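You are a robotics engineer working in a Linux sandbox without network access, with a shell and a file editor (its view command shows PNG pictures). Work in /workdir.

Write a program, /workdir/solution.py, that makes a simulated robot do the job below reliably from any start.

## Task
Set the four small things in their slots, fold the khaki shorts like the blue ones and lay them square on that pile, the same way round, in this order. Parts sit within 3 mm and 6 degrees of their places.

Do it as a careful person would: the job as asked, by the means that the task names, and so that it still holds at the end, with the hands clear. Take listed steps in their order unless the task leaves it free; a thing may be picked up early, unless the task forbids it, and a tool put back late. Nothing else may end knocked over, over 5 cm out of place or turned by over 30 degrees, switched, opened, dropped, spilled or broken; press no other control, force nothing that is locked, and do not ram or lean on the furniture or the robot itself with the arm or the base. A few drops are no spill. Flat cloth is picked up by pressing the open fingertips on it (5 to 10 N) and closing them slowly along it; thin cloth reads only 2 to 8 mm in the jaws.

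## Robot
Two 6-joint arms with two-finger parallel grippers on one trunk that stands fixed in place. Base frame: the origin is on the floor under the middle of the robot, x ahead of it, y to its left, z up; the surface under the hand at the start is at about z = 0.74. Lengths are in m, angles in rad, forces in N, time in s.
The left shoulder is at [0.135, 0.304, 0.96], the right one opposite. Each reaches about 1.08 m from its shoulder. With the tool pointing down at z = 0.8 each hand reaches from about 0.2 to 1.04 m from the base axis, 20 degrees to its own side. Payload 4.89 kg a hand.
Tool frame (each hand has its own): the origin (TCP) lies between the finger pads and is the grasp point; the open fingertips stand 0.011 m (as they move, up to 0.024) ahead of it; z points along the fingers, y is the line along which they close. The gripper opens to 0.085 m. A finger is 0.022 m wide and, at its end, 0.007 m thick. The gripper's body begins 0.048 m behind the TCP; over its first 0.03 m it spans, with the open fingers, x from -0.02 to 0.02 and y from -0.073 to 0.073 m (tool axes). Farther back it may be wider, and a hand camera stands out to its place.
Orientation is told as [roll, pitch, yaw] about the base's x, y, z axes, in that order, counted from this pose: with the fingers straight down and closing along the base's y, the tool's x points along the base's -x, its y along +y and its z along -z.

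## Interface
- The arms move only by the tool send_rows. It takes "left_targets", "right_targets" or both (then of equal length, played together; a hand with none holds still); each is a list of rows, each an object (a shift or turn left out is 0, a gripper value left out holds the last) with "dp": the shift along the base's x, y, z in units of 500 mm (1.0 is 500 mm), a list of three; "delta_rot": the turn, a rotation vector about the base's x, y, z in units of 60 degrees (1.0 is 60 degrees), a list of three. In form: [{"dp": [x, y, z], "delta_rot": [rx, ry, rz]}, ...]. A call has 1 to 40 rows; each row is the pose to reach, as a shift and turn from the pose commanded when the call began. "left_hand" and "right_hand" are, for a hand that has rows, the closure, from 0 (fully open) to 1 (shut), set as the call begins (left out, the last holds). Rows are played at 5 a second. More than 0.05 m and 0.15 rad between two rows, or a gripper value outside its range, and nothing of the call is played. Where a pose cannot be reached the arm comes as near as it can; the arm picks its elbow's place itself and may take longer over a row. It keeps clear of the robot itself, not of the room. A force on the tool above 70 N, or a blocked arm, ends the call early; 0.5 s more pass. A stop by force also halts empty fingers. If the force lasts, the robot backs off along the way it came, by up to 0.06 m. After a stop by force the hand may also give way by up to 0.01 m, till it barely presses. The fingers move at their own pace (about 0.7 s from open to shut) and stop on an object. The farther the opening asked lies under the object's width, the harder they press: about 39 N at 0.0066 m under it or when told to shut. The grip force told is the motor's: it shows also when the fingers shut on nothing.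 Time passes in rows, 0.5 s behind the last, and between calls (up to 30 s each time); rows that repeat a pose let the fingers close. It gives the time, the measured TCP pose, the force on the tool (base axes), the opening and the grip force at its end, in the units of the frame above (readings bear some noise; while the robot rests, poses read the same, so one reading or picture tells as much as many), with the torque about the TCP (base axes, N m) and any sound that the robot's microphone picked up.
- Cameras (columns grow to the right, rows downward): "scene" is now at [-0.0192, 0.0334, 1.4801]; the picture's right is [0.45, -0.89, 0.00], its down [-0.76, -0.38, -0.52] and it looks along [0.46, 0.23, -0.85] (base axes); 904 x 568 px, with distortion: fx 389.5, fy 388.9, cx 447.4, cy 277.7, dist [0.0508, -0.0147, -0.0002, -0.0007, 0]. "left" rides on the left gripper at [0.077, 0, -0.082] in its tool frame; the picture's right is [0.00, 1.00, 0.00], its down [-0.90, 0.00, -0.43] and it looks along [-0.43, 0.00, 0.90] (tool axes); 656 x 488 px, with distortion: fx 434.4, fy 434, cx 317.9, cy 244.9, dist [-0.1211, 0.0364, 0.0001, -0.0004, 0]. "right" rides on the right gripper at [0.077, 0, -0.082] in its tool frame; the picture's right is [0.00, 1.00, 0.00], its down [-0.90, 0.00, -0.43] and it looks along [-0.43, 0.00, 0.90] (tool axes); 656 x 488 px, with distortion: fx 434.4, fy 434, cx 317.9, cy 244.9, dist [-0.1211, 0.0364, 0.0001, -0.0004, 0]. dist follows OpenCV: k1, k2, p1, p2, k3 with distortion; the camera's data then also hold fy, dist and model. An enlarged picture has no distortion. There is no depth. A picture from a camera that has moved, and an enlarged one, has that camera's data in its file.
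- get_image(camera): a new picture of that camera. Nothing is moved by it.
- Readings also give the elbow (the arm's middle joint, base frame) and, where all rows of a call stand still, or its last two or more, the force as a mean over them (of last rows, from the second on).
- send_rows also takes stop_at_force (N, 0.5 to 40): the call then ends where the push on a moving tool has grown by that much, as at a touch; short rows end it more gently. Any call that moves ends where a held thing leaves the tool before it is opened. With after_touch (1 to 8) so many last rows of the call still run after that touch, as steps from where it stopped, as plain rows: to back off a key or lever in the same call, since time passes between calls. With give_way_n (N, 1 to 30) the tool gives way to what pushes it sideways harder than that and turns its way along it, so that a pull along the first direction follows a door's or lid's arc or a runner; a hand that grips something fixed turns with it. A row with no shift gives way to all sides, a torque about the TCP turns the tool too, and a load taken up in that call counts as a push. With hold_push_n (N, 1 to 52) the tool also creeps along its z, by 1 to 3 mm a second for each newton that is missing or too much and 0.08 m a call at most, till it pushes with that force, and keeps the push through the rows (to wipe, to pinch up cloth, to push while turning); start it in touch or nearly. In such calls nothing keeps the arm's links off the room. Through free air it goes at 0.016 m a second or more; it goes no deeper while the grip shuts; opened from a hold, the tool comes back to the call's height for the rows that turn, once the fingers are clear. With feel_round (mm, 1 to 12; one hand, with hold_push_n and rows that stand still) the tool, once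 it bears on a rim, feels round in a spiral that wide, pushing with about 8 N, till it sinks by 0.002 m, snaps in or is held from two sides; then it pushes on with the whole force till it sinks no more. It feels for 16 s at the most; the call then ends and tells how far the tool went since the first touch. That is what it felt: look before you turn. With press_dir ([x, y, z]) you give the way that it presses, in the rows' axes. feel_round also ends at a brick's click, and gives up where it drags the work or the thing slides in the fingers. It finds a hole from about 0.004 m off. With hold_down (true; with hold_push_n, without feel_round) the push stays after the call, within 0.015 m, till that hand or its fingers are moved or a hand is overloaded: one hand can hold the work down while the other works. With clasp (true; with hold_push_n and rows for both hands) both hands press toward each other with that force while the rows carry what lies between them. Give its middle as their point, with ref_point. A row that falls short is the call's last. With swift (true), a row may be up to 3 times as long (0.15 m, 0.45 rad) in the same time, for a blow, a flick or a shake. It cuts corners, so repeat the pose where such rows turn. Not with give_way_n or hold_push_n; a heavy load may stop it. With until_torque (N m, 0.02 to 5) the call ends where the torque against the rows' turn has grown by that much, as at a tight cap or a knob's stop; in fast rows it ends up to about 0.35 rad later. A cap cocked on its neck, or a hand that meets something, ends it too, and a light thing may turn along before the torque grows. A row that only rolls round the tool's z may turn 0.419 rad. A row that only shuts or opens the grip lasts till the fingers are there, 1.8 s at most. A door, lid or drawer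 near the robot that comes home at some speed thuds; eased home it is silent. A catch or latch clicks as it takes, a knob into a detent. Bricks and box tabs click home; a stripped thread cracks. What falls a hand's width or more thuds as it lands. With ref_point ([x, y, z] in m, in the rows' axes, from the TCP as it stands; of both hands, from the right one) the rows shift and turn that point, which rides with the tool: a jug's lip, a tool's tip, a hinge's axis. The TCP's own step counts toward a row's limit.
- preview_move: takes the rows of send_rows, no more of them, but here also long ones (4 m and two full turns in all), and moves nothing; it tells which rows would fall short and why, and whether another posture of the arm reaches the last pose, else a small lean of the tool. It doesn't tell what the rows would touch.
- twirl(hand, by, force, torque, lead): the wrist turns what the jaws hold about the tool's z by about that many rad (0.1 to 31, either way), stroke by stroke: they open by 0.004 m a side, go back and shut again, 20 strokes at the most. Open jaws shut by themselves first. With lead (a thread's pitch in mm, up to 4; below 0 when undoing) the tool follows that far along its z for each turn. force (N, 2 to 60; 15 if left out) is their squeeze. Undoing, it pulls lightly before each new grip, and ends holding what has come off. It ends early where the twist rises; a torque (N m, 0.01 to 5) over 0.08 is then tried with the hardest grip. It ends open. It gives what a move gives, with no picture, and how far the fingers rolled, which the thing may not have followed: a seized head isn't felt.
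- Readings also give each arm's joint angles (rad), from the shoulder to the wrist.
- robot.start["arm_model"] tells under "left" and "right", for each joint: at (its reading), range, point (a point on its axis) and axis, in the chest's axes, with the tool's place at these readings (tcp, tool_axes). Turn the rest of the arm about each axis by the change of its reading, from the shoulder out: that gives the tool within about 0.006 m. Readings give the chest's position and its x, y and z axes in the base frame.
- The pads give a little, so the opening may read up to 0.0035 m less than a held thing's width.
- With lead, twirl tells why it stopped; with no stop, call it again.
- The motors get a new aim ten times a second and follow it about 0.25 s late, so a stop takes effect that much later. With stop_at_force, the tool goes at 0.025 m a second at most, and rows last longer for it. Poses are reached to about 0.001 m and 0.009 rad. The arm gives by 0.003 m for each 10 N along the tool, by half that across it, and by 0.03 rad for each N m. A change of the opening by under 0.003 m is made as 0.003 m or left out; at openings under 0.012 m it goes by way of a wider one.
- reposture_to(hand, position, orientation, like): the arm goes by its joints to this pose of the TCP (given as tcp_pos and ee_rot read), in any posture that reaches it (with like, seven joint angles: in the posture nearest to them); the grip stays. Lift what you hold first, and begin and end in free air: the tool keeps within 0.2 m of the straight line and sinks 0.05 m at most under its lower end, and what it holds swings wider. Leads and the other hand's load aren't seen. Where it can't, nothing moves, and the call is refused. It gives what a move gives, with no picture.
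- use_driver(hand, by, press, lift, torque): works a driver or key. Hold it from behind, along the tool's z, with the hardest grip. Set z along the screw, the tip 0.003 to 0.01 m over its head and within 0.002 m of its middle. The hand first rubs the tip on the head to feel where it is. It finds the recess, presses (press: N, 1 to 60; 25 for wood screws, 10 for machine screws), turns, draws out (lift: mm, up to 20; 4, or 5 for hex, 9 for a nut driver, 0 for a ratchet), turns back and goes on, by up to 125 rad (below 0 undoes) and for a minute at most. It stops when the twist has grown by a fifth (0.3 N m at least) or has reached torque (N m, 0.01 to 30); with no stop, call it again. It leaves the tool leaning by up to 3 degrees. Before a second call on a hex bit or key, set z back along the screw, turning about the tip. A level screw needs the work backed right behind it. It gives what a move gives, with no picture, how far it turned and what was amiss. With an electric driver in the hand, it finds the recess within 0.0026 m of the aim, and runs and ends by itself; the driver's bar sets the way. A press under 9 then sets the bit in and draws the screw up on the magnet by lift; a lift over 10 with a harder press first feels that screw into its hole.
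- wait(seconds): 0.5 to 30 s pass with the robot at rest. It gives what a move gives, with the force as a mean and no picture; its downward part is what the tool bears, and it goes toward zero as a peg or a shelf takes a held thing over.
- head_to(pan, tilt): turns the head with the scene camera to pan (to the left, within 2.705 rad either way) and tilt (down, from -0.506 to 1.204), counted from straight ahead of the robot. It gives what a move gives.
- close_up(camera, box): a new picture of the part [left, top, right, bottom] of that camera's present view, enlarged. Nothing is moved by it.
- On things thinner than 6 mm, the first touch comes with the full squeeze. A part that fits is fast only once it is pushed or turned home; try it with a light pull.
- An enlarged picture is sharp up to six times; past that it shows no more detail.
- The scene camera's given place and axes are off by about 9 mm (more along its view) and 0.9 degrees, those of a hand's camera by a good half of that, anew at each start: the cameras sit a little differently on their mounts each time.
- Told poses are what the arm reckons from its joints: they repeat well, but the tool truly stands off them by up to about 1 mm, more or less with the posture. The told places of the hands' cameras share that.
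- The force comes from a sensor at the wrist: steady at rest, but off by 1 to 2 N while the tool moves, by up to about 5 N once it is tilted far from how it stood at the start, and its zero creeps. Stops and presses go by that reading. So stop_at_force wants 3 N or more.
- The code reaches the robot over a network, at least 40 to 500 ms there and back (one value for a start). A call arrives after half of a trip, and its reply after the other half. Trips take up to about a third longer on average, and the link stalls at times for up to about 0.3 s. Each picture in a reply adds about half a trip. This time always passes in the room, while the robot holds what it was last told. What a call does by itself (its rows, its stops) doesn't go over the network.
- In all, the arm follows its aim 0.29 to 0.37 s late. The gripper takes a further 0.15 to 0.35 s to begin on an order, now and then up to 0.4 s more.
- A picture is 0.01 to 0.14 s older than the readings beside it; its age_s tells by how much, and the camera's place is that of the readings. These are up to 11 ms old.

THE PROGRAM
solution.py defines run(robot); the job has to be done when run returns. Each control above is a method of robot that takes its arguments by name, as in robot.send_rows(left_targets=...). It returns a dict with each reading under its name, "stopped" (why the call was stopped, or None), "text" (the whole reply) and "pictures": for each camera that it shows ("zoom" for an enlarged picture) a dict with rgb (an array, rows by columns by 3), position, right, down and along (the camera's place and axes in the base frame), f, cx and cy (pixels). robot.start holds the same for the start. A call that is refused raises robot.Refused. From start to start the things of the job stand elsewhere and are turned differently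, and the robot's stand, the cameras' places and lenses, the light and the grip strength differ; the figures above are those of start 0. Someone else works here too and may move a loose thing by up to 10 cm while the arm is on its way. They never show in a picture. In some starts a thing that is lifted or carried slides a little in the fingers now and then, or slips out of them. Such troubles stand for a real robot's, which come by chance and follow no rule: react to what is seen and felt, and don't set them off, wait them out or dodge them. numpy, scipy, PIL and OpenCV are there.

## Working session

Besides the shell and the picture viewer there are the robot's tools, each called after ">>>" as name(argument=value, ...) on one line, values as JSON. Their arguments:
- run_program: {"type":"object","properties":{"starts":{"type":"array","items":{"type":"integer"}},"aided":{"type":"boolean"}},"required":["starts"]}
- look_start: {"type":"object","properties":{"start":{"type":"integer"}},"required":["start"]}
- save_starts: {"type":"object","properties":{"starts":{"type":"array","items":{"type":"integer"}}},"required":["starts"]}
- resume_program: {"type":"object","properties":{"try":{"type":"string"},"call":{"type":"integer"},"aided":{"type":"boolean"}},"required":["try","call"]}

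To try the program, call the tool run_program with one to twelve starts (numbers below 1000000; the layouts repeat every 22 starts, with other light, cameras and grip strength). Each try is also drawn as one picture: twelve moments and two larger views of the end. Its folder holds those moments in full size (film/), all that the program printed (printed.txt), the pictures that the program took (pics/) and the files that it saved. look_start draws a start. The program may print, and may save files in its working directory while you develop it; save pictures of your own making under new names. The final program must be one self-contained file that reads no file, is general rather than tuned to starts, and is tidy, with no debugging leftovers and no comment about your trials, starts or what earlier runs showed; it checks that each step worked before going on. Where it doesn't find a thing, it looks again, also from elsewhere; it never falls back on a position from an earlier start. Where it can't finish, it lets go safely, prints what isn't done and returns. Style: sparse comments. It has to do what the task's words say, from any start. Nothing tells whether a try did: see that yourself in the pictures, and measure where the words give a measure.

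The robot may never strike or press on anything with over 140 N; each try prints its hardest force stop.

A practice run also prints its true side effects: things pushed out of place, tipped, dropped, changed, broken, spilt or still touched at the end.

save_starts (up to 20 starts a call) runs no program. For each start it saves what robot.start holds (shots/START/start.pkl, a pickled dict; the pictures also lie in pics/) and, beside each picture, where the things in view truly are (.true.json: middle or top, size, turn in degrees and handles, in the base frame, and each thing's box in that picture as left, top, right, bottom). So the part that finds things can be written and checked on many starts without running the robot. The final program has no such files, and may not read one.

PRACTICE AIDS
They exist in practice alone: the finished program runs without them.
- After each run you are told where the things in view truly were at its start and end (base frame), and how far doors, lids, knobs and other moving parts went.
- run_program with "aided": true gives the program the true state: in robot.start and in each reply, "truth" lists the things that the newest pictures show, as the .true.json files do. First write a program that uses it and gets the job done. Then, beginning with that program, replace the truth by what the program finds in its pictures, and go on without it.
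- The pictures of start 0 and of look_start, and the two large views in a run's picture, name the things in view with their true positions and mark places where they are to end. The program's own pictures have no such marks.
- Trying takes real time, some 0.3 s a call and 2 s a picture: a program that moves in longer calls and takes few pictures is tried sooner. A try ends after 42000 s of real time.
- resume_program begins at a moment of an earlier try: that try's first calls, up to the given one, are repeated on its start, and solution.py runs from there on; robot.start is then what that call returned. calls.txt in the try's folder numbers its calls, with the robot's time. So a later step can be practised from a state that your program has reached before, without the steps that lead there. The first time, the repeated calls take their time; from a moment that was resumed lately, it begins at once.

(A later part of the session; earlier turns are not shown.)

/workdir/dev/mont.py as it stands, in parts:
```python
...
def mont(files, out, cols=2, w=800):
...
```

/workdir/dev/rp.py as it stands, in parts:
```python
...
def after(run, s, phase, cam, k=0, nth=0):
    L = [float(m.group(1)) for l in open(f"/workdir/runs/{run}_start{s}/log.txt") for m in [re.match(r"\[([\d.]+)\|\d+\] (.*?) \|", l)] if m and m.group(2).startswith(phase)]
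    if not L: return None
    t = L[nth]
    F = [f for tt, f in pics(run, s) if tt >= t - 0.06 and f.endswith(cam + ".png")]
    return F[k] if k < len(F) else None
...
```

```bash
cd /workdir; for s in 49 51 63; do echo == $s; grep -v spot runs/014_start$s/log.txt | sed 's/| L \[[^]]*\] \[[^]]*\]//; s/ R \[.*\] 0.08[0-9]*//; s/|[0-9]*\]/]/' | cut -c1-150 | grep -v -E "calibrated|edge" | head -52; done
```

```text
== 49
[23.9] fit chalk [0.7263, 0.144, 0.7613] 81.658 1.5039 0.7171  0.0853 
[23.9] plan chalk [0.7263, 0.144, 0.781] [0.7917, 0.0343, 0.79] 0.06 [0.0, 0.0, -1.0] [0.0, 0.0, -1.0]  0.0853 
[30.6] gripped 0.06  0.06 
[35.0] lowered [0.0002, 0.0002, -0.0011]  0.06 
[42.7] fit chalk [0.7912, 0.0336, 0.7673] 90.3719 2.6007 0.7665  0.0853 
[47.2] fit tape [0.6334, 0.0345, 0.7615] 59.5279 1.3098 0.3603  0.0853 
[47.2] plan tape [0.6334, 0.0345, 0.7817] [0.8486, 0.1293, 0.7907] 0.056 [0.0, 0.0, -1.0] [0.0, 0.0, -1.0]  0.0853 
[54.3] gripped 0.056  0.056 
[59.4] lowered [-0.0, 0.0, -0.001]  0.056 stopped in row 6 (left hand): the force on the tool changed by as much as was asked; the c
[67.3] fit tape [0.8488, 0.1288, 0.7695] 86.8118 1.1099 0.413  0.0853 
[71.6] fit stone [0.6111, 0.1299, 0.7625] 156.0671 4.3239 0.9916  0.0853 
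[71.6] plan stone [0.6111, 0.1299, 0.7852] [0.8486, 0.0343, 0.7942] 0.025 [0.0, 0.0, -1.0] [0.0, 0.0, -1.0]  0.0853 
[79.1] gripped 0.025  0.0249 
[84.0] lowered [-0.0, 0.0004, -0.0005]  0.0249 
[91.8] fit stone [0.8486, 0.034, 0.7696] 90.4252 3.5735 0.9484  0.0853 
[96.1] fit magnet [0.6269, -0.0405, 0.7565] 55.2973 25.2813 0.9564  0.0853 
[96.1] plan magnet [0.621, -0.0487, 0.7779] [0.6735, 0.0793, 0.7856] 0.04 [0.2469, 0.3485, -0.9042] [0.0, 0.0, -1.0]  0.0853 
[103.4] gripped 0.04  0.0403 
[108.0] lowered [0.0004, -0.0001, 0.0008]  0.0403 stopped in row 6 (left hand): the force on the tool changed by as much as was asked; the c
[115.5] fit magnet [0.6735, 0.0786, 0.7625] 90.3865 2.9873 1.0272  0.0853 
[115.5] plan magnet [0.6735, 0.0786, 0.7842] [0.7917, 0.1343, 0.7932] 0.04 [0.0, 0.0, -1.0] [0.0, 0.0, -1.0]  0.0853 
[123.3] gripped 0.04  0.04 
[127.6] lowered [-0.0005, 0.0003, -0.0007]  0.04 
[134.8] fit magnet [0.7924, 0.1343, 0.7661] 82.4348 12.5686 2.0943  0.0853 
[134.8] plan magnet  0.0853 
[140.2] fit magnet [0.7892, 0.1322, 0.7787] 88.4928 14.9798 2.4221  0.0853 
[140.2] plan magnet [0.7911, 0.1378, 0.8009] [0.6735, 0.0793, 0.7849] 0.04 [-0.0824, -0.245, -0.966] [-0.0, -0.0, -1.0]  0.0853 
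[148.0] gripped 0.04  0.0348 
[155.7] fit magnet [0.6686, 0.0801, 0.7695] -102.1151 23.9431 4.5747  0.0853 
[162.8] fit magnet [0.7914, 0.1298, 0.7697] 90.5789 3.4289 0.8726  0.0853 
[162.8] plan magnet [0.7914, 0.1298, 0.7932] [0.7917, 0.1343, 0.7932] 0.04 [0.0, 0.0, -1.0] [0.0, 0.0, -1.0]  0.0853 
[170.6] gripped 0.04  0.04 
[174.1] lowered [-0.0001, 0.0, 0.0067]  0.04 stopped in row 4 (left hand): the force on the tool changed by as much as was asked; the c
[177.0] lowered [-0.0015, 0.0004, 0.0069]  0.04 stopped in row 3 (left hand): the force on the tool changed by as much as was asked; the c
[180.0] lowered [0.0019, 0.0, 0.007]  0.04 stopped in row 4 (left hand): the force on the tool changed by as much as was asked; the c
[183.0] lowered [-0.0008, 0.0015, 0.0067]  0.04 stopped in row 4 (left hand): the force on the tool changed by as much as was asked; the c
[185.9] lowered [0.0009, -0.0012, 0.0068]  0.04 stopped in row 4 (left hand): the force on the tool changed by as much as was asked; the c
[188.8] lowered [-0.0033, -0.0007, 0.0069]  0.04 stopped in row 4 (left hand): the force on the tool changed by as much as was asked; the c
[191.9] lowered [0.0028, 0.0001, 0.0068]  0.04 stopped in row 4 (left hand): the force on the tool changed by as much as was asked; the c
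[195.0] lowered [-0.0001, 0.0, 0.0068]  0.04 stopped in row 4 (left hand): the force on the tool changed by as much as was asked; the c
[202.5] fit magnet [0.792, 0.1333, 0.7744] 89.8917 12.3879 1.0228  0.0853 
[202.5] plan magnet [0.792, 0.1278, 0.7992] [0.6735, 0.0793, 0.7873] 0.04 [-0.0001, 0.2145, -0.9767] [0.0, 0.0, -1.0]  0.0853 
[210.2] gripped 0.04  0.04 
[214.6] lowered [0.0002, 0.0004, 0.0017]  0.04 stopped in row 6 (left hand): the force on the tool changed by as much as was asked; the c
[221.5] fit magnet [0.6743, 0.0788, 0.7627] 90.5196 2.0767 0.9894  0.0853 
[221.5] plan magnet [0.6743, 0.0788, 0.7842] [0.7917, 0.1343, 0.7932] 0.04 [0.0, 0.0, -1.0] [0.0, 0.0, -1.0]  0.0853 
[229.2] gripped 0.04  0.04 
[233.2] lowered [-0.0006, -0.0001, 0.0063]  0.04 stopped in row 5 (left hand): the force on the tool changed by as much as was asked; the c
[236.2] lowered [-0.0008, -0.0001, 0.0062]  0.04 stopped in row 4 (left hand): the force on the tool changed by as much as was asked; the c
[239.2] lowered [0.0014, 0.0002, 0.0063]  0.04 stopped in row 4 (left hand): the force on the tool changed by as much as was asked; the c
[242.3] lowered [-0.0003, 0.0008, 0.006]  0.04 stopped in row 5 (left hand): the force on the tool changed by as much as was asked; the c
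[246.0] lowered [-0.0, -0.0011, -0.001]  0.04 stopped in row 5 (left hand): the force on the tool changed by as much as was asked; the c
== 51
[22.2] fit chalk [0.428, 0.1037, 0.7614] 107.2642 2.6159 0.6853  0.0852 
[22.2] plan chalk [0.428, 0.1037, 0.7855] [0.4911, 0.0348, 0.7945] 0.018 [0.0, 0.0, -1.0] [0.0, 0.0, -1.0]  0.0852 
[27.6] gripped 0.018  0.018 
[31.5] lowered [-0.0001, -0.0003, -0.001]  0.018 stopped in row 6 (left hand): the force on the tool changed by as much as was asked; the c
[37.5] fit chalk [0.4911, 0.0351, 0.7665] 90.4434 1.7919 0.6725  0.0852 
[40.4] fit magnet [0.3256, 0.0543, 0.7625] 11.9801 3.5047 1.0401  0.0852 
[40.4] plan magnet [0.3256, 0.0543, 0.7842] [0.4911, 0.1348, 0.7932] 0.04 [0.0, 0.0, -1.0] [0.0, 0.0, -1.0]  0.0852 
[47.0] gripped 0.04  0.04 
[51.0] lowered [0.0007, 0.0003, 0.0062]  0.04 stopped in row 5 (left hand): the force on the tool changed by as much as was asked; the c
[53.9] lowered [-0.0021, -0.0005, -0.0008]  0.04 stopped in row 5 (left hand): the force on the tool changed by as much as was asked; the c
[59.5] fit magnet [0.489, 0.1341, 0.7695] 91.0729 4.7806 0.994  0.0852 
[62.9] fit stone [0.3083, 0.1616, 0.7633] 177.1269 3.604 0.8027  0.0852 
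[62.9] plan stone [0.3083, 0.1616, 0.7852] [0.548, 0.0347, 0.7942] 0.025 [0.0, 0.0, -1.0] [0.0, 0.0, -1.0]  0.0852 
[68.0] gripped 0.025  0.0248 
[72.4] lowered [0.0003, 0.0002, -0.0013]  0.0248 
[78.5] fit stone [0.5485, 0.0345, 0.7689] 90.6394 3.1898 0.7185  0.0852 
[81.6] fit tape [0.3219, -0.0144, 0.7606] 138.1624 0.7248 0.3258  0.0852 
[81.6] plan tape [0.3219, -0.0144, 0.7817] [0.548, 0.1297, 0.7907] 0.056 [0.0, 0.0, -1.0] [0.0, 0.0, -1.0]  0.0852 
[86.6] gripped 0.056  0.05 
[92.5] fit tape [0.5468, 0.1302, 0.7548] 123.7823 2.8935 1.4705  0.0852 
[92.5] plan tape [0.5468, 0.1302, 0.7907] [0.548, 0.1297, 0.7907] 0.056 [0.0, 0.0, -1.0] [0.0, 0.0, -1.0]  0.0852 
[97.4] gripped 0.056  0.05 
[103.1] fit tape [0.5471, 0.1297, 0.7551] 138.3254 3.7394 1.1433  0.0852 
[103.1] plan tape [0.5471, 0.1297, 0.7907] [0.548, 0.1297, 0.7907] 0.056 [0.0, 0.0, -1.0] [0.0, 0.0, -1.0]  0.0852 
[107.9] gripped 0.056  0.05 
[113.3] fit tape [0.546, 0.1292, 0.7558] 158.2337 1.3868 1.261  0.0852 
[113.3] plan tape [0.546, 0.1292, 0.7907] [0.548, 0.1297, 0.7907] 0.056 [0.0, 0.0, -1.0] [0.0, 0.0, -1.0]  0.0852 
[118.3] gripped 0.056  0.05 
[124.3] fit tape [0.5466, 0.1311, 0.7549] 95.1482 1.8029 1.3898  0.0852 
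[124.3] plan tape [0.5466, 0.1311, 0.7907] [0.548, 0.1297, 0.7907] 0.056 [0.0, 0.0, -1.0] [0.0, 0.0, -1.0]  0.0852 
[130.1] gripped 0.056  0.05 
[135.8] fit tape [0.5463, 0.1314, 0.7551] 72.4793 5.6638 1.5136  0.0852 
[135.8] plan tape [0.5463, 0.1314, 0.7907] [0.548, 0.1297, 0.7907] 0.056 [0.0, 0.0, -1.0] [0.0, 0.0, -1.0]  0.0852 
[140.7] gripped 0.056  0.05 
[146.6] fit tape [0.5464, 0.1302, 0.7559] 116.462 0.6347 1.3579  0.0852 
[146.6] plan tape [0.5464, 0.1302, 0.7907] [0.548, 0.1297, 0.7907] 0.056 [0.0, 0.0, -1.0] [0.0, 0.0, -1.0]  0.0852 
[151.8] gripped 0.056  0.05 
[157.1] fit tape [0.5466, 0.1303, 0.7555] 109.4273 0.9121 1.3856  0.0852 
[157.1] plan tape [0.5466, 0.1303, 0.7907] [0.548, 0.1297, 0.7907] 0.056 [0.0, 0.0, -1.0] [0.0, 0.0, -1.0]  0.0852 
[162.4] gripped 0.056  0.05 
[167.6] fit tape [0.5453, 0.1288, 0.7544] 145.1874 5.9083 1.2038  0.0852 
[167.6] plan tape [0.5453, 0.1288, 0.7907] [0.548, 0.1297, 0.7907] 0.056 [0.0, 0.0, -1.0] [0.0, 0.0, -1.0]  0.0852 
[172.3] gripped 0.056  0.05 
[178.1] fit tape [0.5464, 0.1293, 0.7558] 150.563 0.7882 1.1502  0.0852 
[178.1] plan tape [0.5436, 0.1308, 0.7921] [0.5453, 0.1313, 0.7921] 0.056 [0.1301, -0.0734, -0.9888] [0.1294, -0.0748, -0.9888]  0.0852 
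[182.9] gripped 0.056  0.05 
[190.6] fit tape [0.4022, 0.0456, 0.7609] 133.0059 0.6831 0.3115  0.0852 
[190.6] plan tape [0.4022, 0.0456, 0.7817] [0.548, 0.1297, 0.7907] 0.056 [0.0, 0.0, -1.0] [0.0, 0.0, -1.0]  0.0852 
[195.8] gripped 0.056  0.056 
[200.0] lowered [0.0007, 0.0003, -0.0012]  0.056 stopped in row 6 (left hand): the force on the tool changed by as much as was asked; the c
[205.5] fit tape [0.5485, 0.13, 0.7689] 91.8662 1.0138 0.2609  0.0848 
[205.5] done {'tape', 'stone', 'magnet', 'chalk'}  0.0848 
== 63
[27.3] fit tape [0.358, 0.1088, 0.7614] 52.4032 0.5252 0.2389  0.0852 
[27.3] plan tape [0.358, 0.1088, 0.7817] [0.547, 0.1305, 0.7907] 0.056 [0.0, 0.0, -1.0] [0.0, 0.0, -1.0]  0.0852 
[35.1] gripped 0.056  0.0552 
[40.3] lowered [0.0006, 0.0001, -0.0004]  0.0552 stopped in row 6 (left hand): the force on the tool changed by as much as was asked; the c
[48.1] fit tape [0.5477, 0.1304, 0.769] 115.3631 0.6065 0.2526  0.0852 
[52.9] fit magnet [0.4087, 0.0207, 0.7621] -78.5058 1.9916 0.7505  0.0852 
[52.9] plan magnet [0.4087, 0.0207, 0.7842] [0.4901, 0.1353, 0.7932] 0.04 [0.0, 0.0, -1.0] [0.0, 0.0, -1.0]  0.0852 
[61.4] gripped 0.04  0.04 
[66.4] lowered [-0.0006, -0.0001, -0.001]  0.04 stopped in row 6 (left hand): the force on the tool changed by as much as was asked; the c
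[74.0] fit magnet [0.4898, 0.1358, 0.7685] -89.3474 1.7718 0.7991  0.0852 
[79.9] fit chalk [0.4042, 0.1847, 0.7621] 159.1968 3.0272 0.6271  0.0852 
[79.9] plan chalk [0.4042, 0.1847, 0.7855] [0.4904, 0.0353, 0.7945] 0.018 [0.0, 0.0, -1.0] [0.0, 0.0, -1.0]  0.0852 
[87.4] gripped 0.018  0.018 
[92.4] lowered [0.0001, -0.0002, -0.0006]  0.018 stopped in row 6 (left hand): the force on the tool changed by as much as was asked; the c
[100.4] fit chalk [0.4899, 0.0348, 0.7681] 90.6674 2.0227 0.7881  0.0852 
[105.2] fit stone [0.3139, 0.2007, 0.7605] 51.8366 16.3706 0.768  0.0852 
[105.2] plan stone [0.3185, 0.2134, 0.7831] [0.3721, 0.0726, 0.7873] 0.025 [-0.1857, -0.4953, -0.8487] [-0.001, 0.2955, -0.9553]  0.0852 
[113.3] gripped 0.025  0.0196 
[121.8] fit stone  0.0848 
[129.2] fit stone [0.3507, 0.2481, 0.7511] 47.1939 1.442 0.787  0.0848 
[129.2] plan stone [0.3507, 0.2481, 0.7732] [0.5473, 0.0355, 0.7942] 0.025 [0.0, 0.0, -1.0] [0.0, 0.0, -1.0]  0.0848 
[137.2] gripped 0.025  0.0252 
[143.4] lowered [0.0004, 0.0002, -0.0009]  0.0248 stopped in row 6 (left hand): the force on the tool changed by as much as was asked; the c
[151.8] fit stone [0.5472, 0.0363, 0.7675] 90.0494 77.9534 0.7311  0.0852 
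[151.8] plan stone [0.5456, 0.0368, 0.7886] [0.3872, 0.0712, 0.7771] 0.07 [0.1392, -0.0247, -0.9899] [-0.6784, 0.3917, -0.6216]  0.0852 
[159.3] gripped 0.07  0.07 
[164.1] lowered [-0.0005, 0.0001, 0.003]  0.07 stopped in row 6 (left hand): the force on the tool changed by as much as was asked; the c
[171.6] fit stone [0.38, 0.0749, 0.7657] 58.9734 88.8429 0.7441  0.0852 
[171.6] plan stone [0.3746, 0.0782, 0.7818] [0.3838, 0.0731, 0.7758] 0.07 [0.3069, -0.1916, -0.9322] [-0.6784, 0.3917, -0.6216]  0.0852 
[179.7] gripped 0.07  0.07 
[184.9] lowered [0.0007, -0.0, 0.0009]  0.07 stopped in row 6 (left hand): the force on the tool changed by as much as was asked; the c
[192.9] fit stone [0.3711, 0.0808, 0.7626] 59.8206 2.5174 0.8261  0.0852 
[192.9] plan stone [0.3711, 0.0808, 0.7852] [0.5473, 0.0355, 0.7942] 0.025 [0.0, 0.0, -1.0] [0.0, 0.0, -1.0]  0.0852 
[200.8] gripped 0.025  0.0248 
[202.8] STOPPED  0.0184 stopped in row 5 (left hand): the held thing left the tool; the commanded pose is now the 
[211.1] fit stone [0.5469, 0.0354, 0.7421] 90.2295 10.4449 1.8046  0.0848 
[211.1] plan stone  0.0848 
[216.0] fit stone [0.5467, 0.0355, 0.7515] 90.1282 11.3951 1.9452  0.0848 
[216.0] plan stone  0.0848 
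[221.1] fit stone [0.5468, 0.0353, 0.7595] 91.9586 32.5912 2.0834  0.0848 
[221.1] plan stone  0.0848 
[226.1] fit stone [0.5477, 0.0357, 0.7493] 89.9333 8.3525 2.0341  0.0848 
[226.1] plan stone  0.0848 
[233.7] fit stone [0.4193, 0.0706, 0.764] 71.9145 0.6099 0.7327  0.0848 
[233.7] plan stone [0.4193, 0.0706, 0.7852] [0.5473, 0.0355, 0.7942] 0.025 [0.0, 0.0, -1.0] [0.0, 0.0, -1.0]  0.0848 
[242.0] gripped 0.025  0.0248 
[247.3] lowered [-0.0001, -0.0005, -0.0019]  0.0248 
[255.4] fit stone [0.5467, 0.0354, 0.7686] 90.721 0.2952 0.6515  0.0848 
[255.4] done {'tape', 'chalk', 'stone', 'magnet'}  0.0848 
```

```bash
cd /workdir; cat dev/xs.py dev/x17.py dev/x16.py dev/x15.py; ls /tmp/*.pkl; sed -n 1,60p dev/cloth.py
```

```text
from sim import *
from lib import *
import sys, os
from multiprocessing import Pool
VC = 0.275
def ideal(UV):
    u, v = UV.T
    return np.c_[np.abs(v - VC) - 0.136, 0.1525 - np.abs(u) * 0.985]
def rot2(a): return np.array([[np.cos(a), -np.sin(a)], [np.sin(a), np.cos(a)]])
def doubled(s, C, down, z=0.7415):
    u, v = s.c.UV.T; d = np.array([np.cos(down), np.sin(down)]); a = np.array([-d[1], d[0]])
    s.c.x[:, :2] = np.array(C) + np.abs(u)[:, None] * a + v[:, None] * d
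    s.c.x[:, 2] = z + 0.004 + 0.004 * np.sign(u); s.c.v[:] = 0; s.calm = 0; s.idle(1)
def pack(s, cen, yaw, z=0.7415):
    u, v = s.c.UV.T; k = np.sign(np.round(0.2704 - v, 3))
    P = np.c_[np.abs(v - 0.2704) - 0.136, 0.1525 - np.abs(u)]
    s.c.x[:, :2] = np.array(cen) + P @ rot2(yaw).T
    s.c.x[:, 2] = z + 0.013 + k * (0.008 + 0.004 * np.sign(u)); s.c.x[k == 0, :2] -= np.outer(0.004 * np.sign(u[k == 0]), rot2(yaw)[:, 0])
    s.c.v[:] = 0; s.calm = 0; s.idle(1)
def score(s):
    P = ideal(s.c.UV); X = s.c.x[:, :2]; p, x = P - P.mean(0), X - X.mean(0)
    a = np.arctan2((p[:, 0] * x[:, 1] - p[:, 1] * x[:, 0]).sum(), (p * x).sum()); e = np.linalg.norm(x - p @ rot2(a).T, axis=1)
    cen = X.mean(0) - rot2(a) @ P.mean(0)
    return dict(rms=np.sqrt((e ** 2).mean()), max=e.max(), yaw=a - s.pile[2], off=(cen - s.pile[:2]) @ rot2(s.pile[2]), top=s.c.x[:, 2].max())
def txt(d): return f"rms{d['rms']*1e3:.0f} max{d['max']*1e3:.0f} y{np.degrees(d['yaw']):.0f} o{d['off'][0]*1e3:.0f},{d['off'][1]*1e3:.0f} t{d['top']:.3f}"
PARS = [dict(c=.018, comp=.02, mu=.8, mus=.5), dict(c=.021, comp=.05, mu=.6, mus=.6), dict(c=.025, comp=.02, mu=.5, mus=.3), dict(c=.02, comp=.01, mu=1.0, mus=.8)]
def away(b, h="left"):
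    b.go(h, grip=0.5); b.go(h, b.pos[h] - 0.06 * b.rot[h][:, 2] + [0, 0, .03]); b.go(h, b.pos[h] + [-.2, -.3, .3], step=.12)
def par(f, jobs, cols):
    with Pool(2) as p: R = p.map(f, jobs, 1)
    sheet([im for r in R for im in r], cols)
from xs import *
import mv, lib, time, pickle, sys
def f(job):
    seed,(inc,turn,lift)=job
    s=pickle.load(open(f"/tmp/lay{seed}.pkl","rb")); s.short=[]; lib.OUT[0]=open("/dev/null","w")
    b=Bot(s); C=np.array(s.truth()[0]["own_corners"])
    c,u,v=mv.fold(b,C,inc,turn,lift); C=np.array(s.truth()[0]["own_corners"]); s.H["left"].p=np.array([0,2,1.])
    o=np.round((C[2:,:2]-c)@np.c_[u,v]*1000).astype(int).tolist()
    print(job,o,s.short[:2],flush=True)
    return [s.view(span=.6,size=260,label=f"{seed} {inc} {turn} {o}")]
V=eval(sys.argv[1])
if __name__=="__main__": par(f,[(sd,v) for sd in (0,1,3,6) for v in V],len(V))
from xs import *
import mv, lib, time, pickle
def f(seed):
    s=pickle.load(open(f"/tmp/hh{seed}.pkl","rb")); s.place([0,6,12][seed%3]); s.reach=True; lib.OUT[0]=open("/dev/null","w")
    b=Bot(s); bx,by=s.board; xw=max(.42,bx-.185+.05)
    mv.lay(b,xw,by+.40); C=np.array(s.truth()[0]["own_corners"])
    print(seed,xw,C[2:,:2].tolist(),s.short[:4],flush=True)
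    pickle.dump(s,open(f"/tmp/lay{seed}.pkl","wb"))
    return [s.view(span=.8,size=260,label=str(seed))]
if __name__=="__main__": par(f,range(12),6)
from xs import *
import exp10, lib, time, pickle
from exp10 import level, swap, spread
def take(b,s,h,bite=.03):
    for k in range(4):
        s.idle(1.4); X=[]
        for i in range(7): s.idle(.2); X.append(s.c.x[:,:3].copy())
        X=np.mean(X,0); j=X[:,2].argmin(); c=X[j]; R=level(h,c)[1]
        b.via(h,[(c+[0,0,-.04]-.1*R[:,2],R),(c+[0,0,-.03]+.005*R[:,2],R),(c+[0,0,bite]+.005*R[:,2],R,2)],grip=0,**FAST)
        b.go(h,grip=1,rows=4)
        if s.H[h].held: return s.c.UV[j]
        b.go(h,b.pos[h]+[0,0,-.07]-.1*R[:,2],grip=0)
def f(seed):
    P=PARS[seed%4]; s=Sim(0,seed,**P,res=(10,12,7)); s.reach=False; rng=np.random.default_rng(seed); lib.OUT[0]=open("/dev/null","w")
    s.c.flat((.9,.45),np.pi+rng.uniform(-1,1),.79); A=HANDS[seed//4%2]; B=OTHER[A]
    s.attach(A,(rng.choice([-1,1])*.29,.455),aim(0,1.57,rng.uniform(-3,3))); b=Bot(s)
    b.go(B,*level(B,[.54,.22*SG[B],1.06]),**FAST)
    b.go(A,[.58,0,1.7],aim(-SG[A]*.7,1.57,SG[A]*1.57),rows=20)
    tips=[]
    for k in range(4):
        uv=take(b,s,B); tips.append(np.round(uv,2).tolist())
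        if uv[1]>.4 and (k==0 or tips[-2][1]>.4): break
        swap(b,A,B); A,B=B,A
    spread(b,B,A,.62,[.52,.15,1.3]); s.idle(2)
    print(seed,tips,flush=True); s.film=None
    pickle.dump(s,open(f"/tmp/hh{seed}.pkl","wb"))
    return [s.view(span=.8,size=260,el=.1,label=str(seed))]
if __name__=="__main__": par(f,range(12),6)
/tmp/cal.pkl
/tmp/hh0.pkl
/tmp/hh1.pkl
/tmp/hh10.pkl
/tmp/hh11.pkl
/tmp/hh2.pkl
/tmp/hh3.pkl
/tmp/hh4.pkl
/tmp/hh5.pkl
/tmp/hh6.pkl
/tmp/hh7.pkl
/tmp/hh8.pkl
/tmp/hh9.pkl
/tmp/laid_0_0_0.1_0.27.pkl
/tmp/laid_0_1_0.1_0.27.pkl
/tmp/laid_0_2_0.1_0.27.pkl
/tmp/laid_0_3_0.1_0.27.pkl
/tmp/laid_12_0_0_0.28.pkl
/tmp/laid_12_1_0_0.28.pkl
/tmp/laid_12_2_0_0.28.pkl
/tmp/laid_12_3_0_0.28.pkl
/tmp/lay0.pkl
/tmp/lay1.pkl
/tmp/lay10.pkl
/tmp/lay11.pkl
/tmp/lay2.pkl
/tmp/lay3.pkl
/tmp/lay4.pkl
/tmp/lay5.pkl
/tmp/lay6.pkl
/tmp/lay7.pkl
/tmp/lay8.pkl
/tmp/lay9.pkl
import numpy as np
from jit import jit
EX, EY, EZ = (1.0, 0.0, 0.0, 0.0), (0.0, 1.0, 0.0, 0.0), (0.0, 0.0, 1.0, 0.0)
ZERO = (0.0, 0.0, 0.0, 0.0)
MAXP = 30000


@jit
def broad(x: "V", n: "i", T: "I", nt: "i", E: "I", ne: "i", lo: "V", hi: "V", skip: "I", r: "f", P: "I", cnt: "I"):
    m = 0
    for t in range(nt):
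        a = T[3 * t]; b = T[3 * t + 1]; c = T[3 * t + 2]
        l = min(x[a], x[b], x[c]) - r; h = max(x[a], x[b], x[c]) + r
        for i in range(n):
            if hmax(max(l - x[i], x[i] - h)) < 0.0:
                if skip[i * n + a] + skip[i * n + b] + skip[i * n + c] == 0 and m < MAXP:
                    e0 = x[b] - x[a]; e1 = x[c] - x[a]; q = x[i] - x[a]
                    nn = cross(e0, e1); A = dot(nn, nn); d = dot(q, nn)
                    if d * d < r * r * A:
                        v = dot(cross(q, e1), nn) / A; w = dot(cross(e0, q), nn) / A
                        if min(v, w, 1.0 - v - w) > -0.3:
                            P[4 * m] = i; P[4 * m + 1] = a; P[4 * m + 2] = b; P[4 * m + 3] = c; m += 1
    cnt[0] = m
    for t in range(ne):
        lo[t] = min(x[E[2 * t]], x[E[2 * t + 1]]); hi[t] = max(x[E[2 * t]], x[E[2 * t + 1]])
    for t in range(ne):
        l = lo[t] - r; h = hi[t] + r; a = E[2 * t]; b = E[2 * t + 1]
        for i in range(t):
            if hmax(max(l - hi[i], lo[i] - h)) < 0.0:
                c = E[2 * i]; f = E[2 * i + 1]
                if skip[a * n + c] + skip[a * n + f] + skip[b * n + c] + skip[b * n + f] == 0 and m < MAXP:
                    e0 = x[b] - x[a]; e1 = x[f] - x[c]; q = x[c] - x[a]
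                    nn = cross(e0, e1); A = dot(nn, nn); d = dot(q, nn)
                    if d * d < r * r * A and A > 0.01 * dot(e0, e0) * dot(e1, e1):
                        v = dot(cross(q, e1), nn) / A; w = dot(cross(q, e0), nn) / A
                        if min(v, w) > -0.2 and max(v, w) < 1.2:
                            P[4 * m] = a; P[4 * m + 1] = b; P[4 * m + 2] = c; P[4 * m + 3] = f; m += 1
    cnt[1] = m


@jit
def step(x: "V", o: "V", vel: "V", nrm: "V", n: "i", T: "I", nt: "i", E: "I", L: "F", ne: "i", B: "I", K: "F", nb: "i", P: "I", cnt: "I",
         G: "I", GW: "V", GA: "V", GB: "V", GN: "V", ng: "i", box: "V", nbox: "i",
         dt: "f", sub: "i", alpha: "f", damp: "f", air: "f", bdamp: "f", th: "f", mu: "f", mus: "f", comp: "f"):
    for i in range(n):
        nrm[i] = ZERO
    for t in range(nt):
        a = T[3 * t]; b = T[3 * t + 1]; c = T[3 * t + 2]
        nn = cross(x[b] - x[a], x[c] - x[a]); nrm[a] += nn; nrm[b] += nn; nrm[c] += nn
    for i in range(n):
        nn = nrm[i] / sqrt(dot(nrm[i], nrm[i]) + 1e-20); d = dot(nn, vel[i])
        vel[i] = vel[i] * (1.0 - damp * dt * sub) - nn * d * abs(d) * air * dt * sub
    for it in range(sub):
        for t in range(nb):
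            a = B[4 * t]; b = B[4 * t + 1]; c = B[4 * t + 2]; f = B[4 * t + 3]
            k0 = K[4 * t]; k1 = K[4 * t + 1]; k2 = K[4 * t + 2]; k3 = K[4 * t + 3]
            q = (x[a] * k0 + x[b] * k1 + x[c] * k2 + x[f] * k3 + (vel[a] * k0 + vel[b] * k1 + vel[c] * k2 + vel[f] * k3) * bdamp) * dt
            vel[a] -= q * k0; vel[b] -= q * k1; vel[c] -= q * k2; vel[f] -= q * k3
        for i in range(n):
            o[i] = x[i]; x[i] += (vel[i] - EZ * 9.81 * dt) * dt
```

```bash
cd /workdir; cat dev/rp.py dev/data.py dev/vis.py dev/mont.py; ls runs/009_start110/pics | tail -5; cut -c1-140 runs/009_start110/log.txt | grep -v cloth | head -60
```

```text
"""Pictures of a run by the log's phases: rp.py RUN COLS WIDTH 'phase:cam:k,...' starts..."""
import glob, re, sys, os, cv2, numpy as np
from mont import mont
def pics(run, s):
    d = f"/workdir/runs/{run}_start{s}"
    T = [float(l.split()[1]) for l in open(d + "/calls.txt") if "get_image" in l or "close_up" in l]
    F = [f for f in sorted(glob.glob(d + "/pics/*.png")) if not os.path.basename(f).startswith("000")]
    return list(zip(T, F))
def after(run, s, phase, cam, k=0, nth=0):
    L = [float(m.group(1)) for l in open(f"/workdir/runs/{run}_start{s}/log.txt") for m in [re.match(r"\[([\d.]+)\|\d+\] (.*?) \|", l)] if m and m.group(2).startswith(phase)]
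    if not L: return None
    t = L[nth]
    F = [f for tt, f in pics(run, s) if tt >= t - 0.06 and f.endswith(cam + ".png")]
    return F[k] if k < len(F) else None
if __name__ == "__main__":
    run, cols, w, spec = sys.argv[1:5]; out = []
    for s in sys.argv[5:]:
        for q in spec.split(","):
            q = q.split(":"); f = after(run, s, q[0].replace("_", " "), q[1], *map(int, q[2:]))
            out.append(f or np.zeros((488, 656, 3), np.uint8))
    mont(out, "/workdir/pics/m.png", int(cols), int(w))
import json, glob, os, numpy as np
from vis import load
S11 = [0, 2, 4, 5, 8, 9, 13, 14, 15, 16, 17, 18]
def shots(s, run="011"):
    d = f"/workdir/runs/{run}_start{s}"; O = json.load(open(d + "/out.json"))
    F = [f for f in sorted(glob.glob(d + "/pics/*.png")) if not os.path.basename(f).startswith("000")]
    out = {}; T = {}
    for o, f in zip(O, F):
        assert f.endswith(o["cam"] + ".png"); p = load(f); p["file"] = f; p["o"] = o
        out[o["cam"][0] + "_" + o["tag"]] = p
        for t in o["truth"]: T.setdefault(t["name"], t)
    return out, T
import json, numpy as np, cv2
def load(path):
    d = json.load(open(path[:-4] + ".json"))
    d = {k: (np.array(v) if isinstance(v, list) else v) for k, v in d.items()}
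    d["rgb"] = cv2.imread(path)[:, :, ::-1].copy()
    return d
def project(p, X):
    X = np.asarray(X, float) - p["position"]
    z = X @ p["along"]; z = np.where(z < 1e-3, 1e-3, z)
    x, y = X @ p["right"] / z, X @ p["down"] / z
    d = p.get("dist")
    if d is not None:
        r2 = np.minimum(x * x + y * y, 2.5)
        k = 1 + d[0] * r2 + d[1] * r2 ** 2 + d[4] * r2 ** 3
        x, y = x * k + 2 * d[2] * x * y + d[3] * (r2 + 2 * x * x), y * k + d[2] * (r2 + 2 * y * y) + 2 * d[3] * x * y
    return np.stack([p["f"] * x + p["cx"], p.get("fy", p["f"]) * y + p["cy"]], -1)
def ortho(p, x0, x1, y0, y1, z, res=0.001):
    xs = np.arange(x1, x0, -res); ys = np.arange(y1, y0, -res)
    X = np.stack(np.broadcast_arrays(xs[:, None], ys[None, :], z), -1)
    uv = project(p, X).astype(np.float32)
    return cv2.remap(p["rgb"], uv[..., 0], uv[..., 1], cv2.INTER_LINEAR)
def grid(im, x1, y1, res, step=0.05):
    im = im.copy()
    for k in range(int(im.shape[0] * res / step) + 1):
        r = int(round(k * step / res)); cv2.line(im, (0, r), (8, r), (0, 255, 0)); cv2.putText(im, f"{x1 - k * step:.2f}", (10, r + 4), 0, 0.4, (0, 255, 0))
    for k in range(int(im.shape[1] * res / step) + 1):
        c = int(round(k * step / res)); cv2.line(im, (c, 0), (c, 8), (0, 255, 0)); cv2.putText(im, f"{y1 - k * step:.2f}", (c - 14, 20), 0, 0.4, (0, 255, 0))
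    return im
import sys, cv2, numpy as np, os
def mont(files, out, cols=2, w=800):
    ims = []
    for f in files:
        im = cv2.imread(f) if isinstance(f, str) else f
        im = cv2.resize(im, (w, int(im.shape[0] * w / im.shape[1])), interpolation=cv2.INTER_AREA)
        if isinstance(f, str):
            cv2.putText(im, "/".join(f.split("/")[-3::2])[:-4], (5, 18), 0, 0.55, (0, 255, 0), 1, cv2.LINE_AA)
        ims.append(im)
    rows = []
    for i in range(0, len(ims), cols):
        r = ims[i:i + cols]
        H = max(x.shape[0] for x in r)
        r = [np.pad(x, ((0, H - x.shape[0]), (0, 0), (0, 0))) for x in r]
        r += [np.zeros_like(r[0])] * (cols - len(r))
        rows.append(np.hstack(r))
    cv2.imwrite(out, np.vstack(rows))
if __name__ == "__main__":
    mont(sys.argv[3:], "/workdir/pics/m.png", int(sys.argv[1]), int(sys.argv[2]))
134_scene.png
135_left.json
135_left.png
137_left.json
137_left.png
pile {'name': 'folded work shorts', 'centre': [0.44, 0.884, 0.764], 'size': [0.317, 0.278, 0.016], 'yaw': -86.0, 'tilt': 0, 'foot_top_z': [0
[10.5|227] shut | L [0.359, 0.484, 0.826] [0.0, -0.3, 0.5] 0.0093 R [0.54, -0.22, 1.12] [-1.1, 1.8, 4.4] 0.0851 
[14.0|376] hang1 | L [0.578, -0.001, 1.521] [0.6, 1.8, -0.9] 0.007 R [0.54, -0.22, 1.12] [-0.2, 1.6, 4.3] 0.0851 
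[25.6|786] took 0 | L [0.58, -0.0, 1.52] [1.0, 2.2, -1.5] 0.007 R [0.518, -0.006, 1.179] [-0.5, 1.7, 4.1] 0.0029 
[29.1|933] swapped | L [0.58, 0.038, 1.393] [0.3, 2.6, 0.0] 0.007 R [0.58, -0.038, 1.695] [0.0, 1.5, 2.2] 0.0032 
[33.5|1069] released | L [0.54, 0.22, 1.06] [1.2, 2.7, 2.1] 0.0848 R [0.581, -0.037, 1.695] [-0.2, 1.9, 1.5] 0.0032 
[38.8|1227] took 1 | L [0.56, 0.01, 1.043] [0.3, 3.5, 2.0] 0.0 R [0.58, -0.038, 1.695] [-0.1, 1.6, 2.1] 0.0032 
[48.4|1456] took 1 | L [0.543, -0.004, 1.043] [1.2, 3.5, 1.8] 0.0019 R [0.58, -0.038, 1.695] [-0.8, 1.6, 1.8] 0.0032 
[51.9|1542] spread 0.6549047042398212 | L [0.52, 0.46, 1.299] [0.0, 0.0, -0.7] 0.0019 R [0.52, -0.16, 1.3] [0.4, 1.6, 0.7] 0.0032 
[56.9|1659] lay start | L [0.36, 0.73, 1.21] [1.1, -0.5, -1.2] 0.0019 R [0.359, 0.11, 1.209] [0.4, 1.4, -0.3] 0.0032 
[61.8|1777] laid | L [0.83, 0.7, 0.82] [0.3, 2.4, -0.3] 0.0019 R [0.83, 0.14, 0.82] [0.1, 0.4, 2.3] 0.0029 
[67.8|1874] clear | L [0.615, 0.42, 1.133] [-0.2, -1.1, -0.4] 0.0848 R [0.45, -0.05, 1.05] [0.1, 1.0, 1.6] 0.0851 
waistband 0.367484693558793 0.08992078903525275
[72.6|1922] touch left | L [0.546, 0.567, 0.766] [0.0, -0.1, 3.3] 0.04 R [0.45, -0.05, 1.05] [-0.1, 0.6, 1.8] 0.0851 stopped in row 1 (left 
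[79.0|2092] pinch left | L [0.547, 0.567, 0.767] [0.8, 0.4, 7.4] 0.007 R [0.45, -0.05, 1.05] [-0.1, 0.9, 2.2] 0.0851 
[83.0|2196] folded | L [0.574, 0.246, 0.778] [1.5, -0.4, 0.0] 0.0048 R [0.45, -0.05, 1.05] [0.4, 0.3, 1.8] 0.0851 
doubled: W offsets [[0.146, 0.005], [0.182, -0.001]]
[96.6|2362] touch right | L [0.609, 0.53, 1.051] [0.1, -0.2, 0.6] 0.0851 R [0.564, 0.269, 0.768] [0.8, 0.2, 2.0] 0.0483 stopped in row 1 (ri
[100.4|2481] pinch right | L [0.609, 0.53, 1.051] [0.2, -0.4, 0.9] 0.0851 R [0.564, 0.27, 0.77] [2.6, 2.0, 7.0] 0.0035 
[101.6|2520] lifted g | L [0.609, 0.53, 1.051] [0.3, -0.4, 0.4] 0.0851 R [0.563, 0.269, 0.815] [1.5, -0.5, -1.6] 0.0032 
doubled: W offsets [[0.141, 0.007], [0.166, 0.003]]
[114.5|2694] touch right | L [0.596, 0.521, 1.051] [0.0, -1.3, 0.0] 0.0851 R [0.557, 0.269, 0.766] [0.4, 0.0, 2.8] 0.0483 stopped in row 1 (
[117.3|2778] pinch right | L [0.596, 0.521, 1.051] [0.1, -1.3, 0.4] 0.0851 R [0.558, 0.269, 0.773] [3.1, 1.4, 8.3] 0.008 
[118.5|2817] lifted a | L [0.596, 0.521, 1.051] [-0.2, -1.4, 0.4] 0.0851 R [0.557, 0.269, 0.818] [1.7, 0.0, -0.6] 0.0067 
[123.4|2968] touch left | L [0.526, 0.363, 0.776] [0.8, 1.6, -0.7] 0.0483 R [0.557, 0.262, 0.778] [-0.2, -0.6, 1.6] 0.0067 stopped in row 1 
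[127.2|3216] pinch left | L [0.527, 0.363, 0.771] [-0.1, 3.9, 9.3] 0.0019 R [0.557, 0.262, 0.778] [0.5, -2.5, 0.1] 0.0067 
[130.8|3376] hang | L [0.625, 0.339, 1.268] [1.4, -11.7, -1.3] 0.0019 R [0.624, 0.206, 1.263] [-0.7, 12.5, -1.5] 0.0067 
[136.5|3539] over site | L [0.906, 0.18, 1.251] [-7.7, -6.9, -0.5] 0.0019 R [0.814, 0.08, 1.25] [8.3, 9.9, -0.8] 0.0067 
[140.9|3673] legs | L [0.617, 0.47, 0.999] [-9.2, -11.7, -0.7] 0.0019 R [0.525, 0.369, 1.002] [10.6, 11.0, -0.9] 0.0064 
[144.7|3822] waist | L [0.864, 0.221, 0.784] [-9.5, -11.1, -0.4] 0.0019 R [0.772, 0.124, 0.79] [10.0, 12.5, 1.2] 0.0067 
[153.5|3990] pack [0.71  0.405] -0.785 | L [0.662, 0.218, 1.052] [0.0, -1.4, -0.6] 0.0851 R [0.3, -0.751, 1.101] [0.5, -0.2, 0.7] 0.0851 
K [0.691 0.38 ] nominal [0.71  0.405]
[158.4|4054] touch left | L [0.691, 0.36, 0.767] [0.3, -0.4, 3.1] 0.0605 R [0.3, -0.75, 1.101] [1.0, -0.1, 0.1] 0.0851 stopped in row 1 (lef
[161.6|4179] pinch left | L [0.691, 0.36, 0.772] [1.6, -0.5, 9.3] 0.0061 R [0.3, -0.75, 1.101] [0.7, -0.4, -0.2] 0.0851 
[166.8|4359] drag | L [0.618, 0.689, 0.838] [1.1, -0.1, 0.2] 0.0048 R [0.3, -0.75, 1.101] [1.1, 0.2, -0.1] 0.0851 
[169.1|4431] drag | L [0.502, 0.894, 0.838] [2.5, -0.1, 0.7] 0.0048 R [0.3, -0.75, 1.101] [0.5, -0.3, 0.2] 0.0851 
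[171.4|4490] drag | L [0.311, 1.009, 0.81] [2.3, -0.2, 0.3] 0.0048 R [0.3, -0.75, 1.101] [0.7, -0.3, 0.5] 0.0851 
[176.4|4543] end | L [0.442, 0.888, 1.051] [0.6, -0.4, 0.3] 0.0848 R [0.3, -0.751, 1.101] [0.7, 0.0, 0.0] 0.0851 
```

View /workdir/runs/009_start110/film.png

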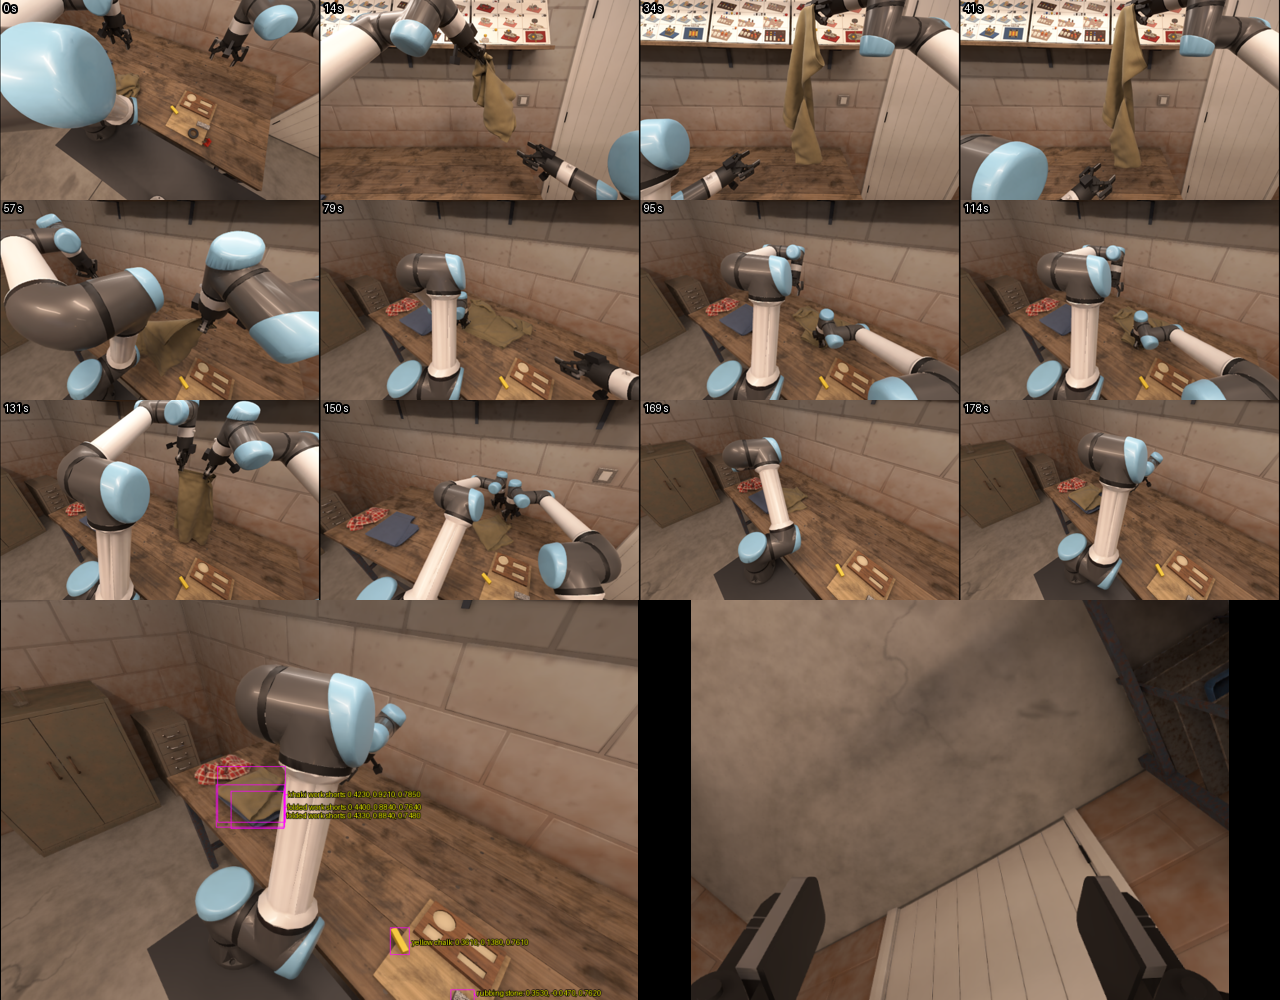

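```bash
cd /workdir; ls runs/009_start110/pics/*.png | head -3; python3 dev/mont.py 2 640 runs/009_start110/pics/00[2-4]_left.png runs/009_start110/pics/135_left.png $(cd dev; python3 -c "
from rp import *
print(after('009',110,'clear','left'), after('009',110,'pack','left'))")
```

```text
runs/009_start110/pics/000_left.png
runs/009_start110/pics/000_right.png
runs/009_start110/pics/000_scene.png
```

View /workdir/pics/m.png

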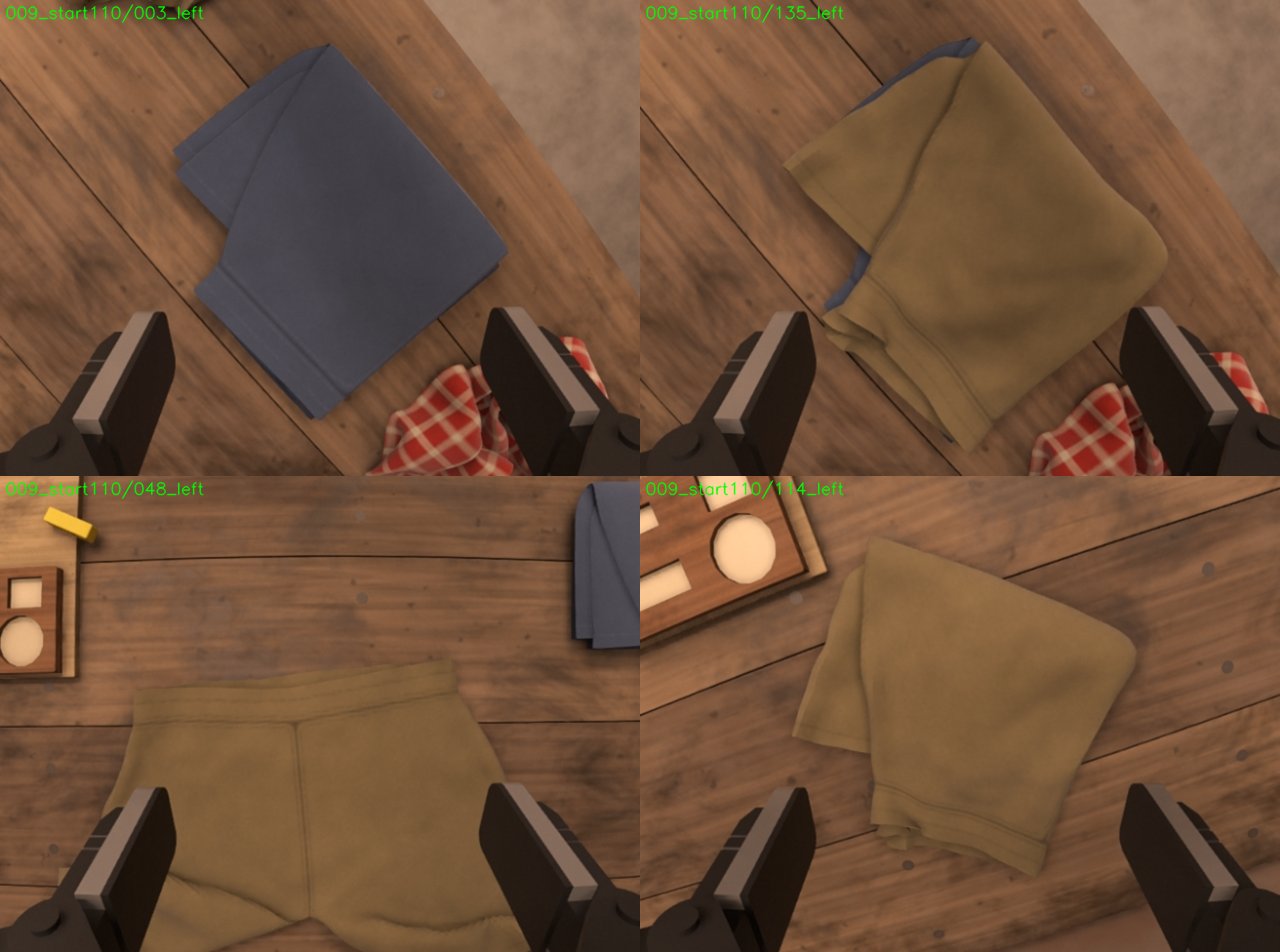

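```bash
cd /workdir/dev; cat > h1.py <<'EOF'
from rp import *
import sys
def hue(f):
    im = cv2.imread(f); L = np.log(cv2.GaussianBlur(im.astype(np.float32), (0, 0), 1.2) + 3)
    h = L[..., 0] + L[..., 2] - 2 * L[..., 1]; m = np.median(h)
    g = np.clip(128 - (h - m) * 600, 0, 255).astype(np.uint8)
    print(f[-28:], round(float(m), 3))
    return im, cv2.cvtColor(g, cv2.COLOR_GRAY2BGR)
out = []
for s, ph, cam, k in ((110, "hang1", "right", 0), (17, "released", "scene", 1), (5, "released", "left", 0), (12, "spread", "scene", 0), (9, "clear", "left", 0), (15, "pack", "left", 0)):
    f = after("009", s, ph, cam, k); out += [cv2.resize(x, (420, 300)) for x in hue(f)]
mont(out, "/workdir/pics/m.png", 4, 400)
EOF
python3 h1.py
```

```text
_start110/pics/013_right.png 0.037
9_start17/pics/025_scene.png -0.019
009_start5/pics/024_left.png -0.015
9_start12/pics/031_scene.png -0.011[ WARN:0@0.164] global loadsave.cpp:275 findDecoder imread_(''): can't open/read file: check file path/integrity
Traceback (most recent call last):
  File "/workdir/dev/h1.py", line 11, in <module>
    f = after("009", s, ph, cam, k); out += [cv2.resize(x, (420, 300)) for x in hue(f)]
                                                                                ~~~^^^
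  File "/workdir/dev/h1.py", line 4, in hue
    im = cv2.imread(f); L = np.log(cv2.GaussianBlur(im.astype(np.float32), (0, 0), 1.2) + 3)
                                                    ^^^^^^^^^
AttributeError: 'NoneType' object has no attribute 'astype'
```

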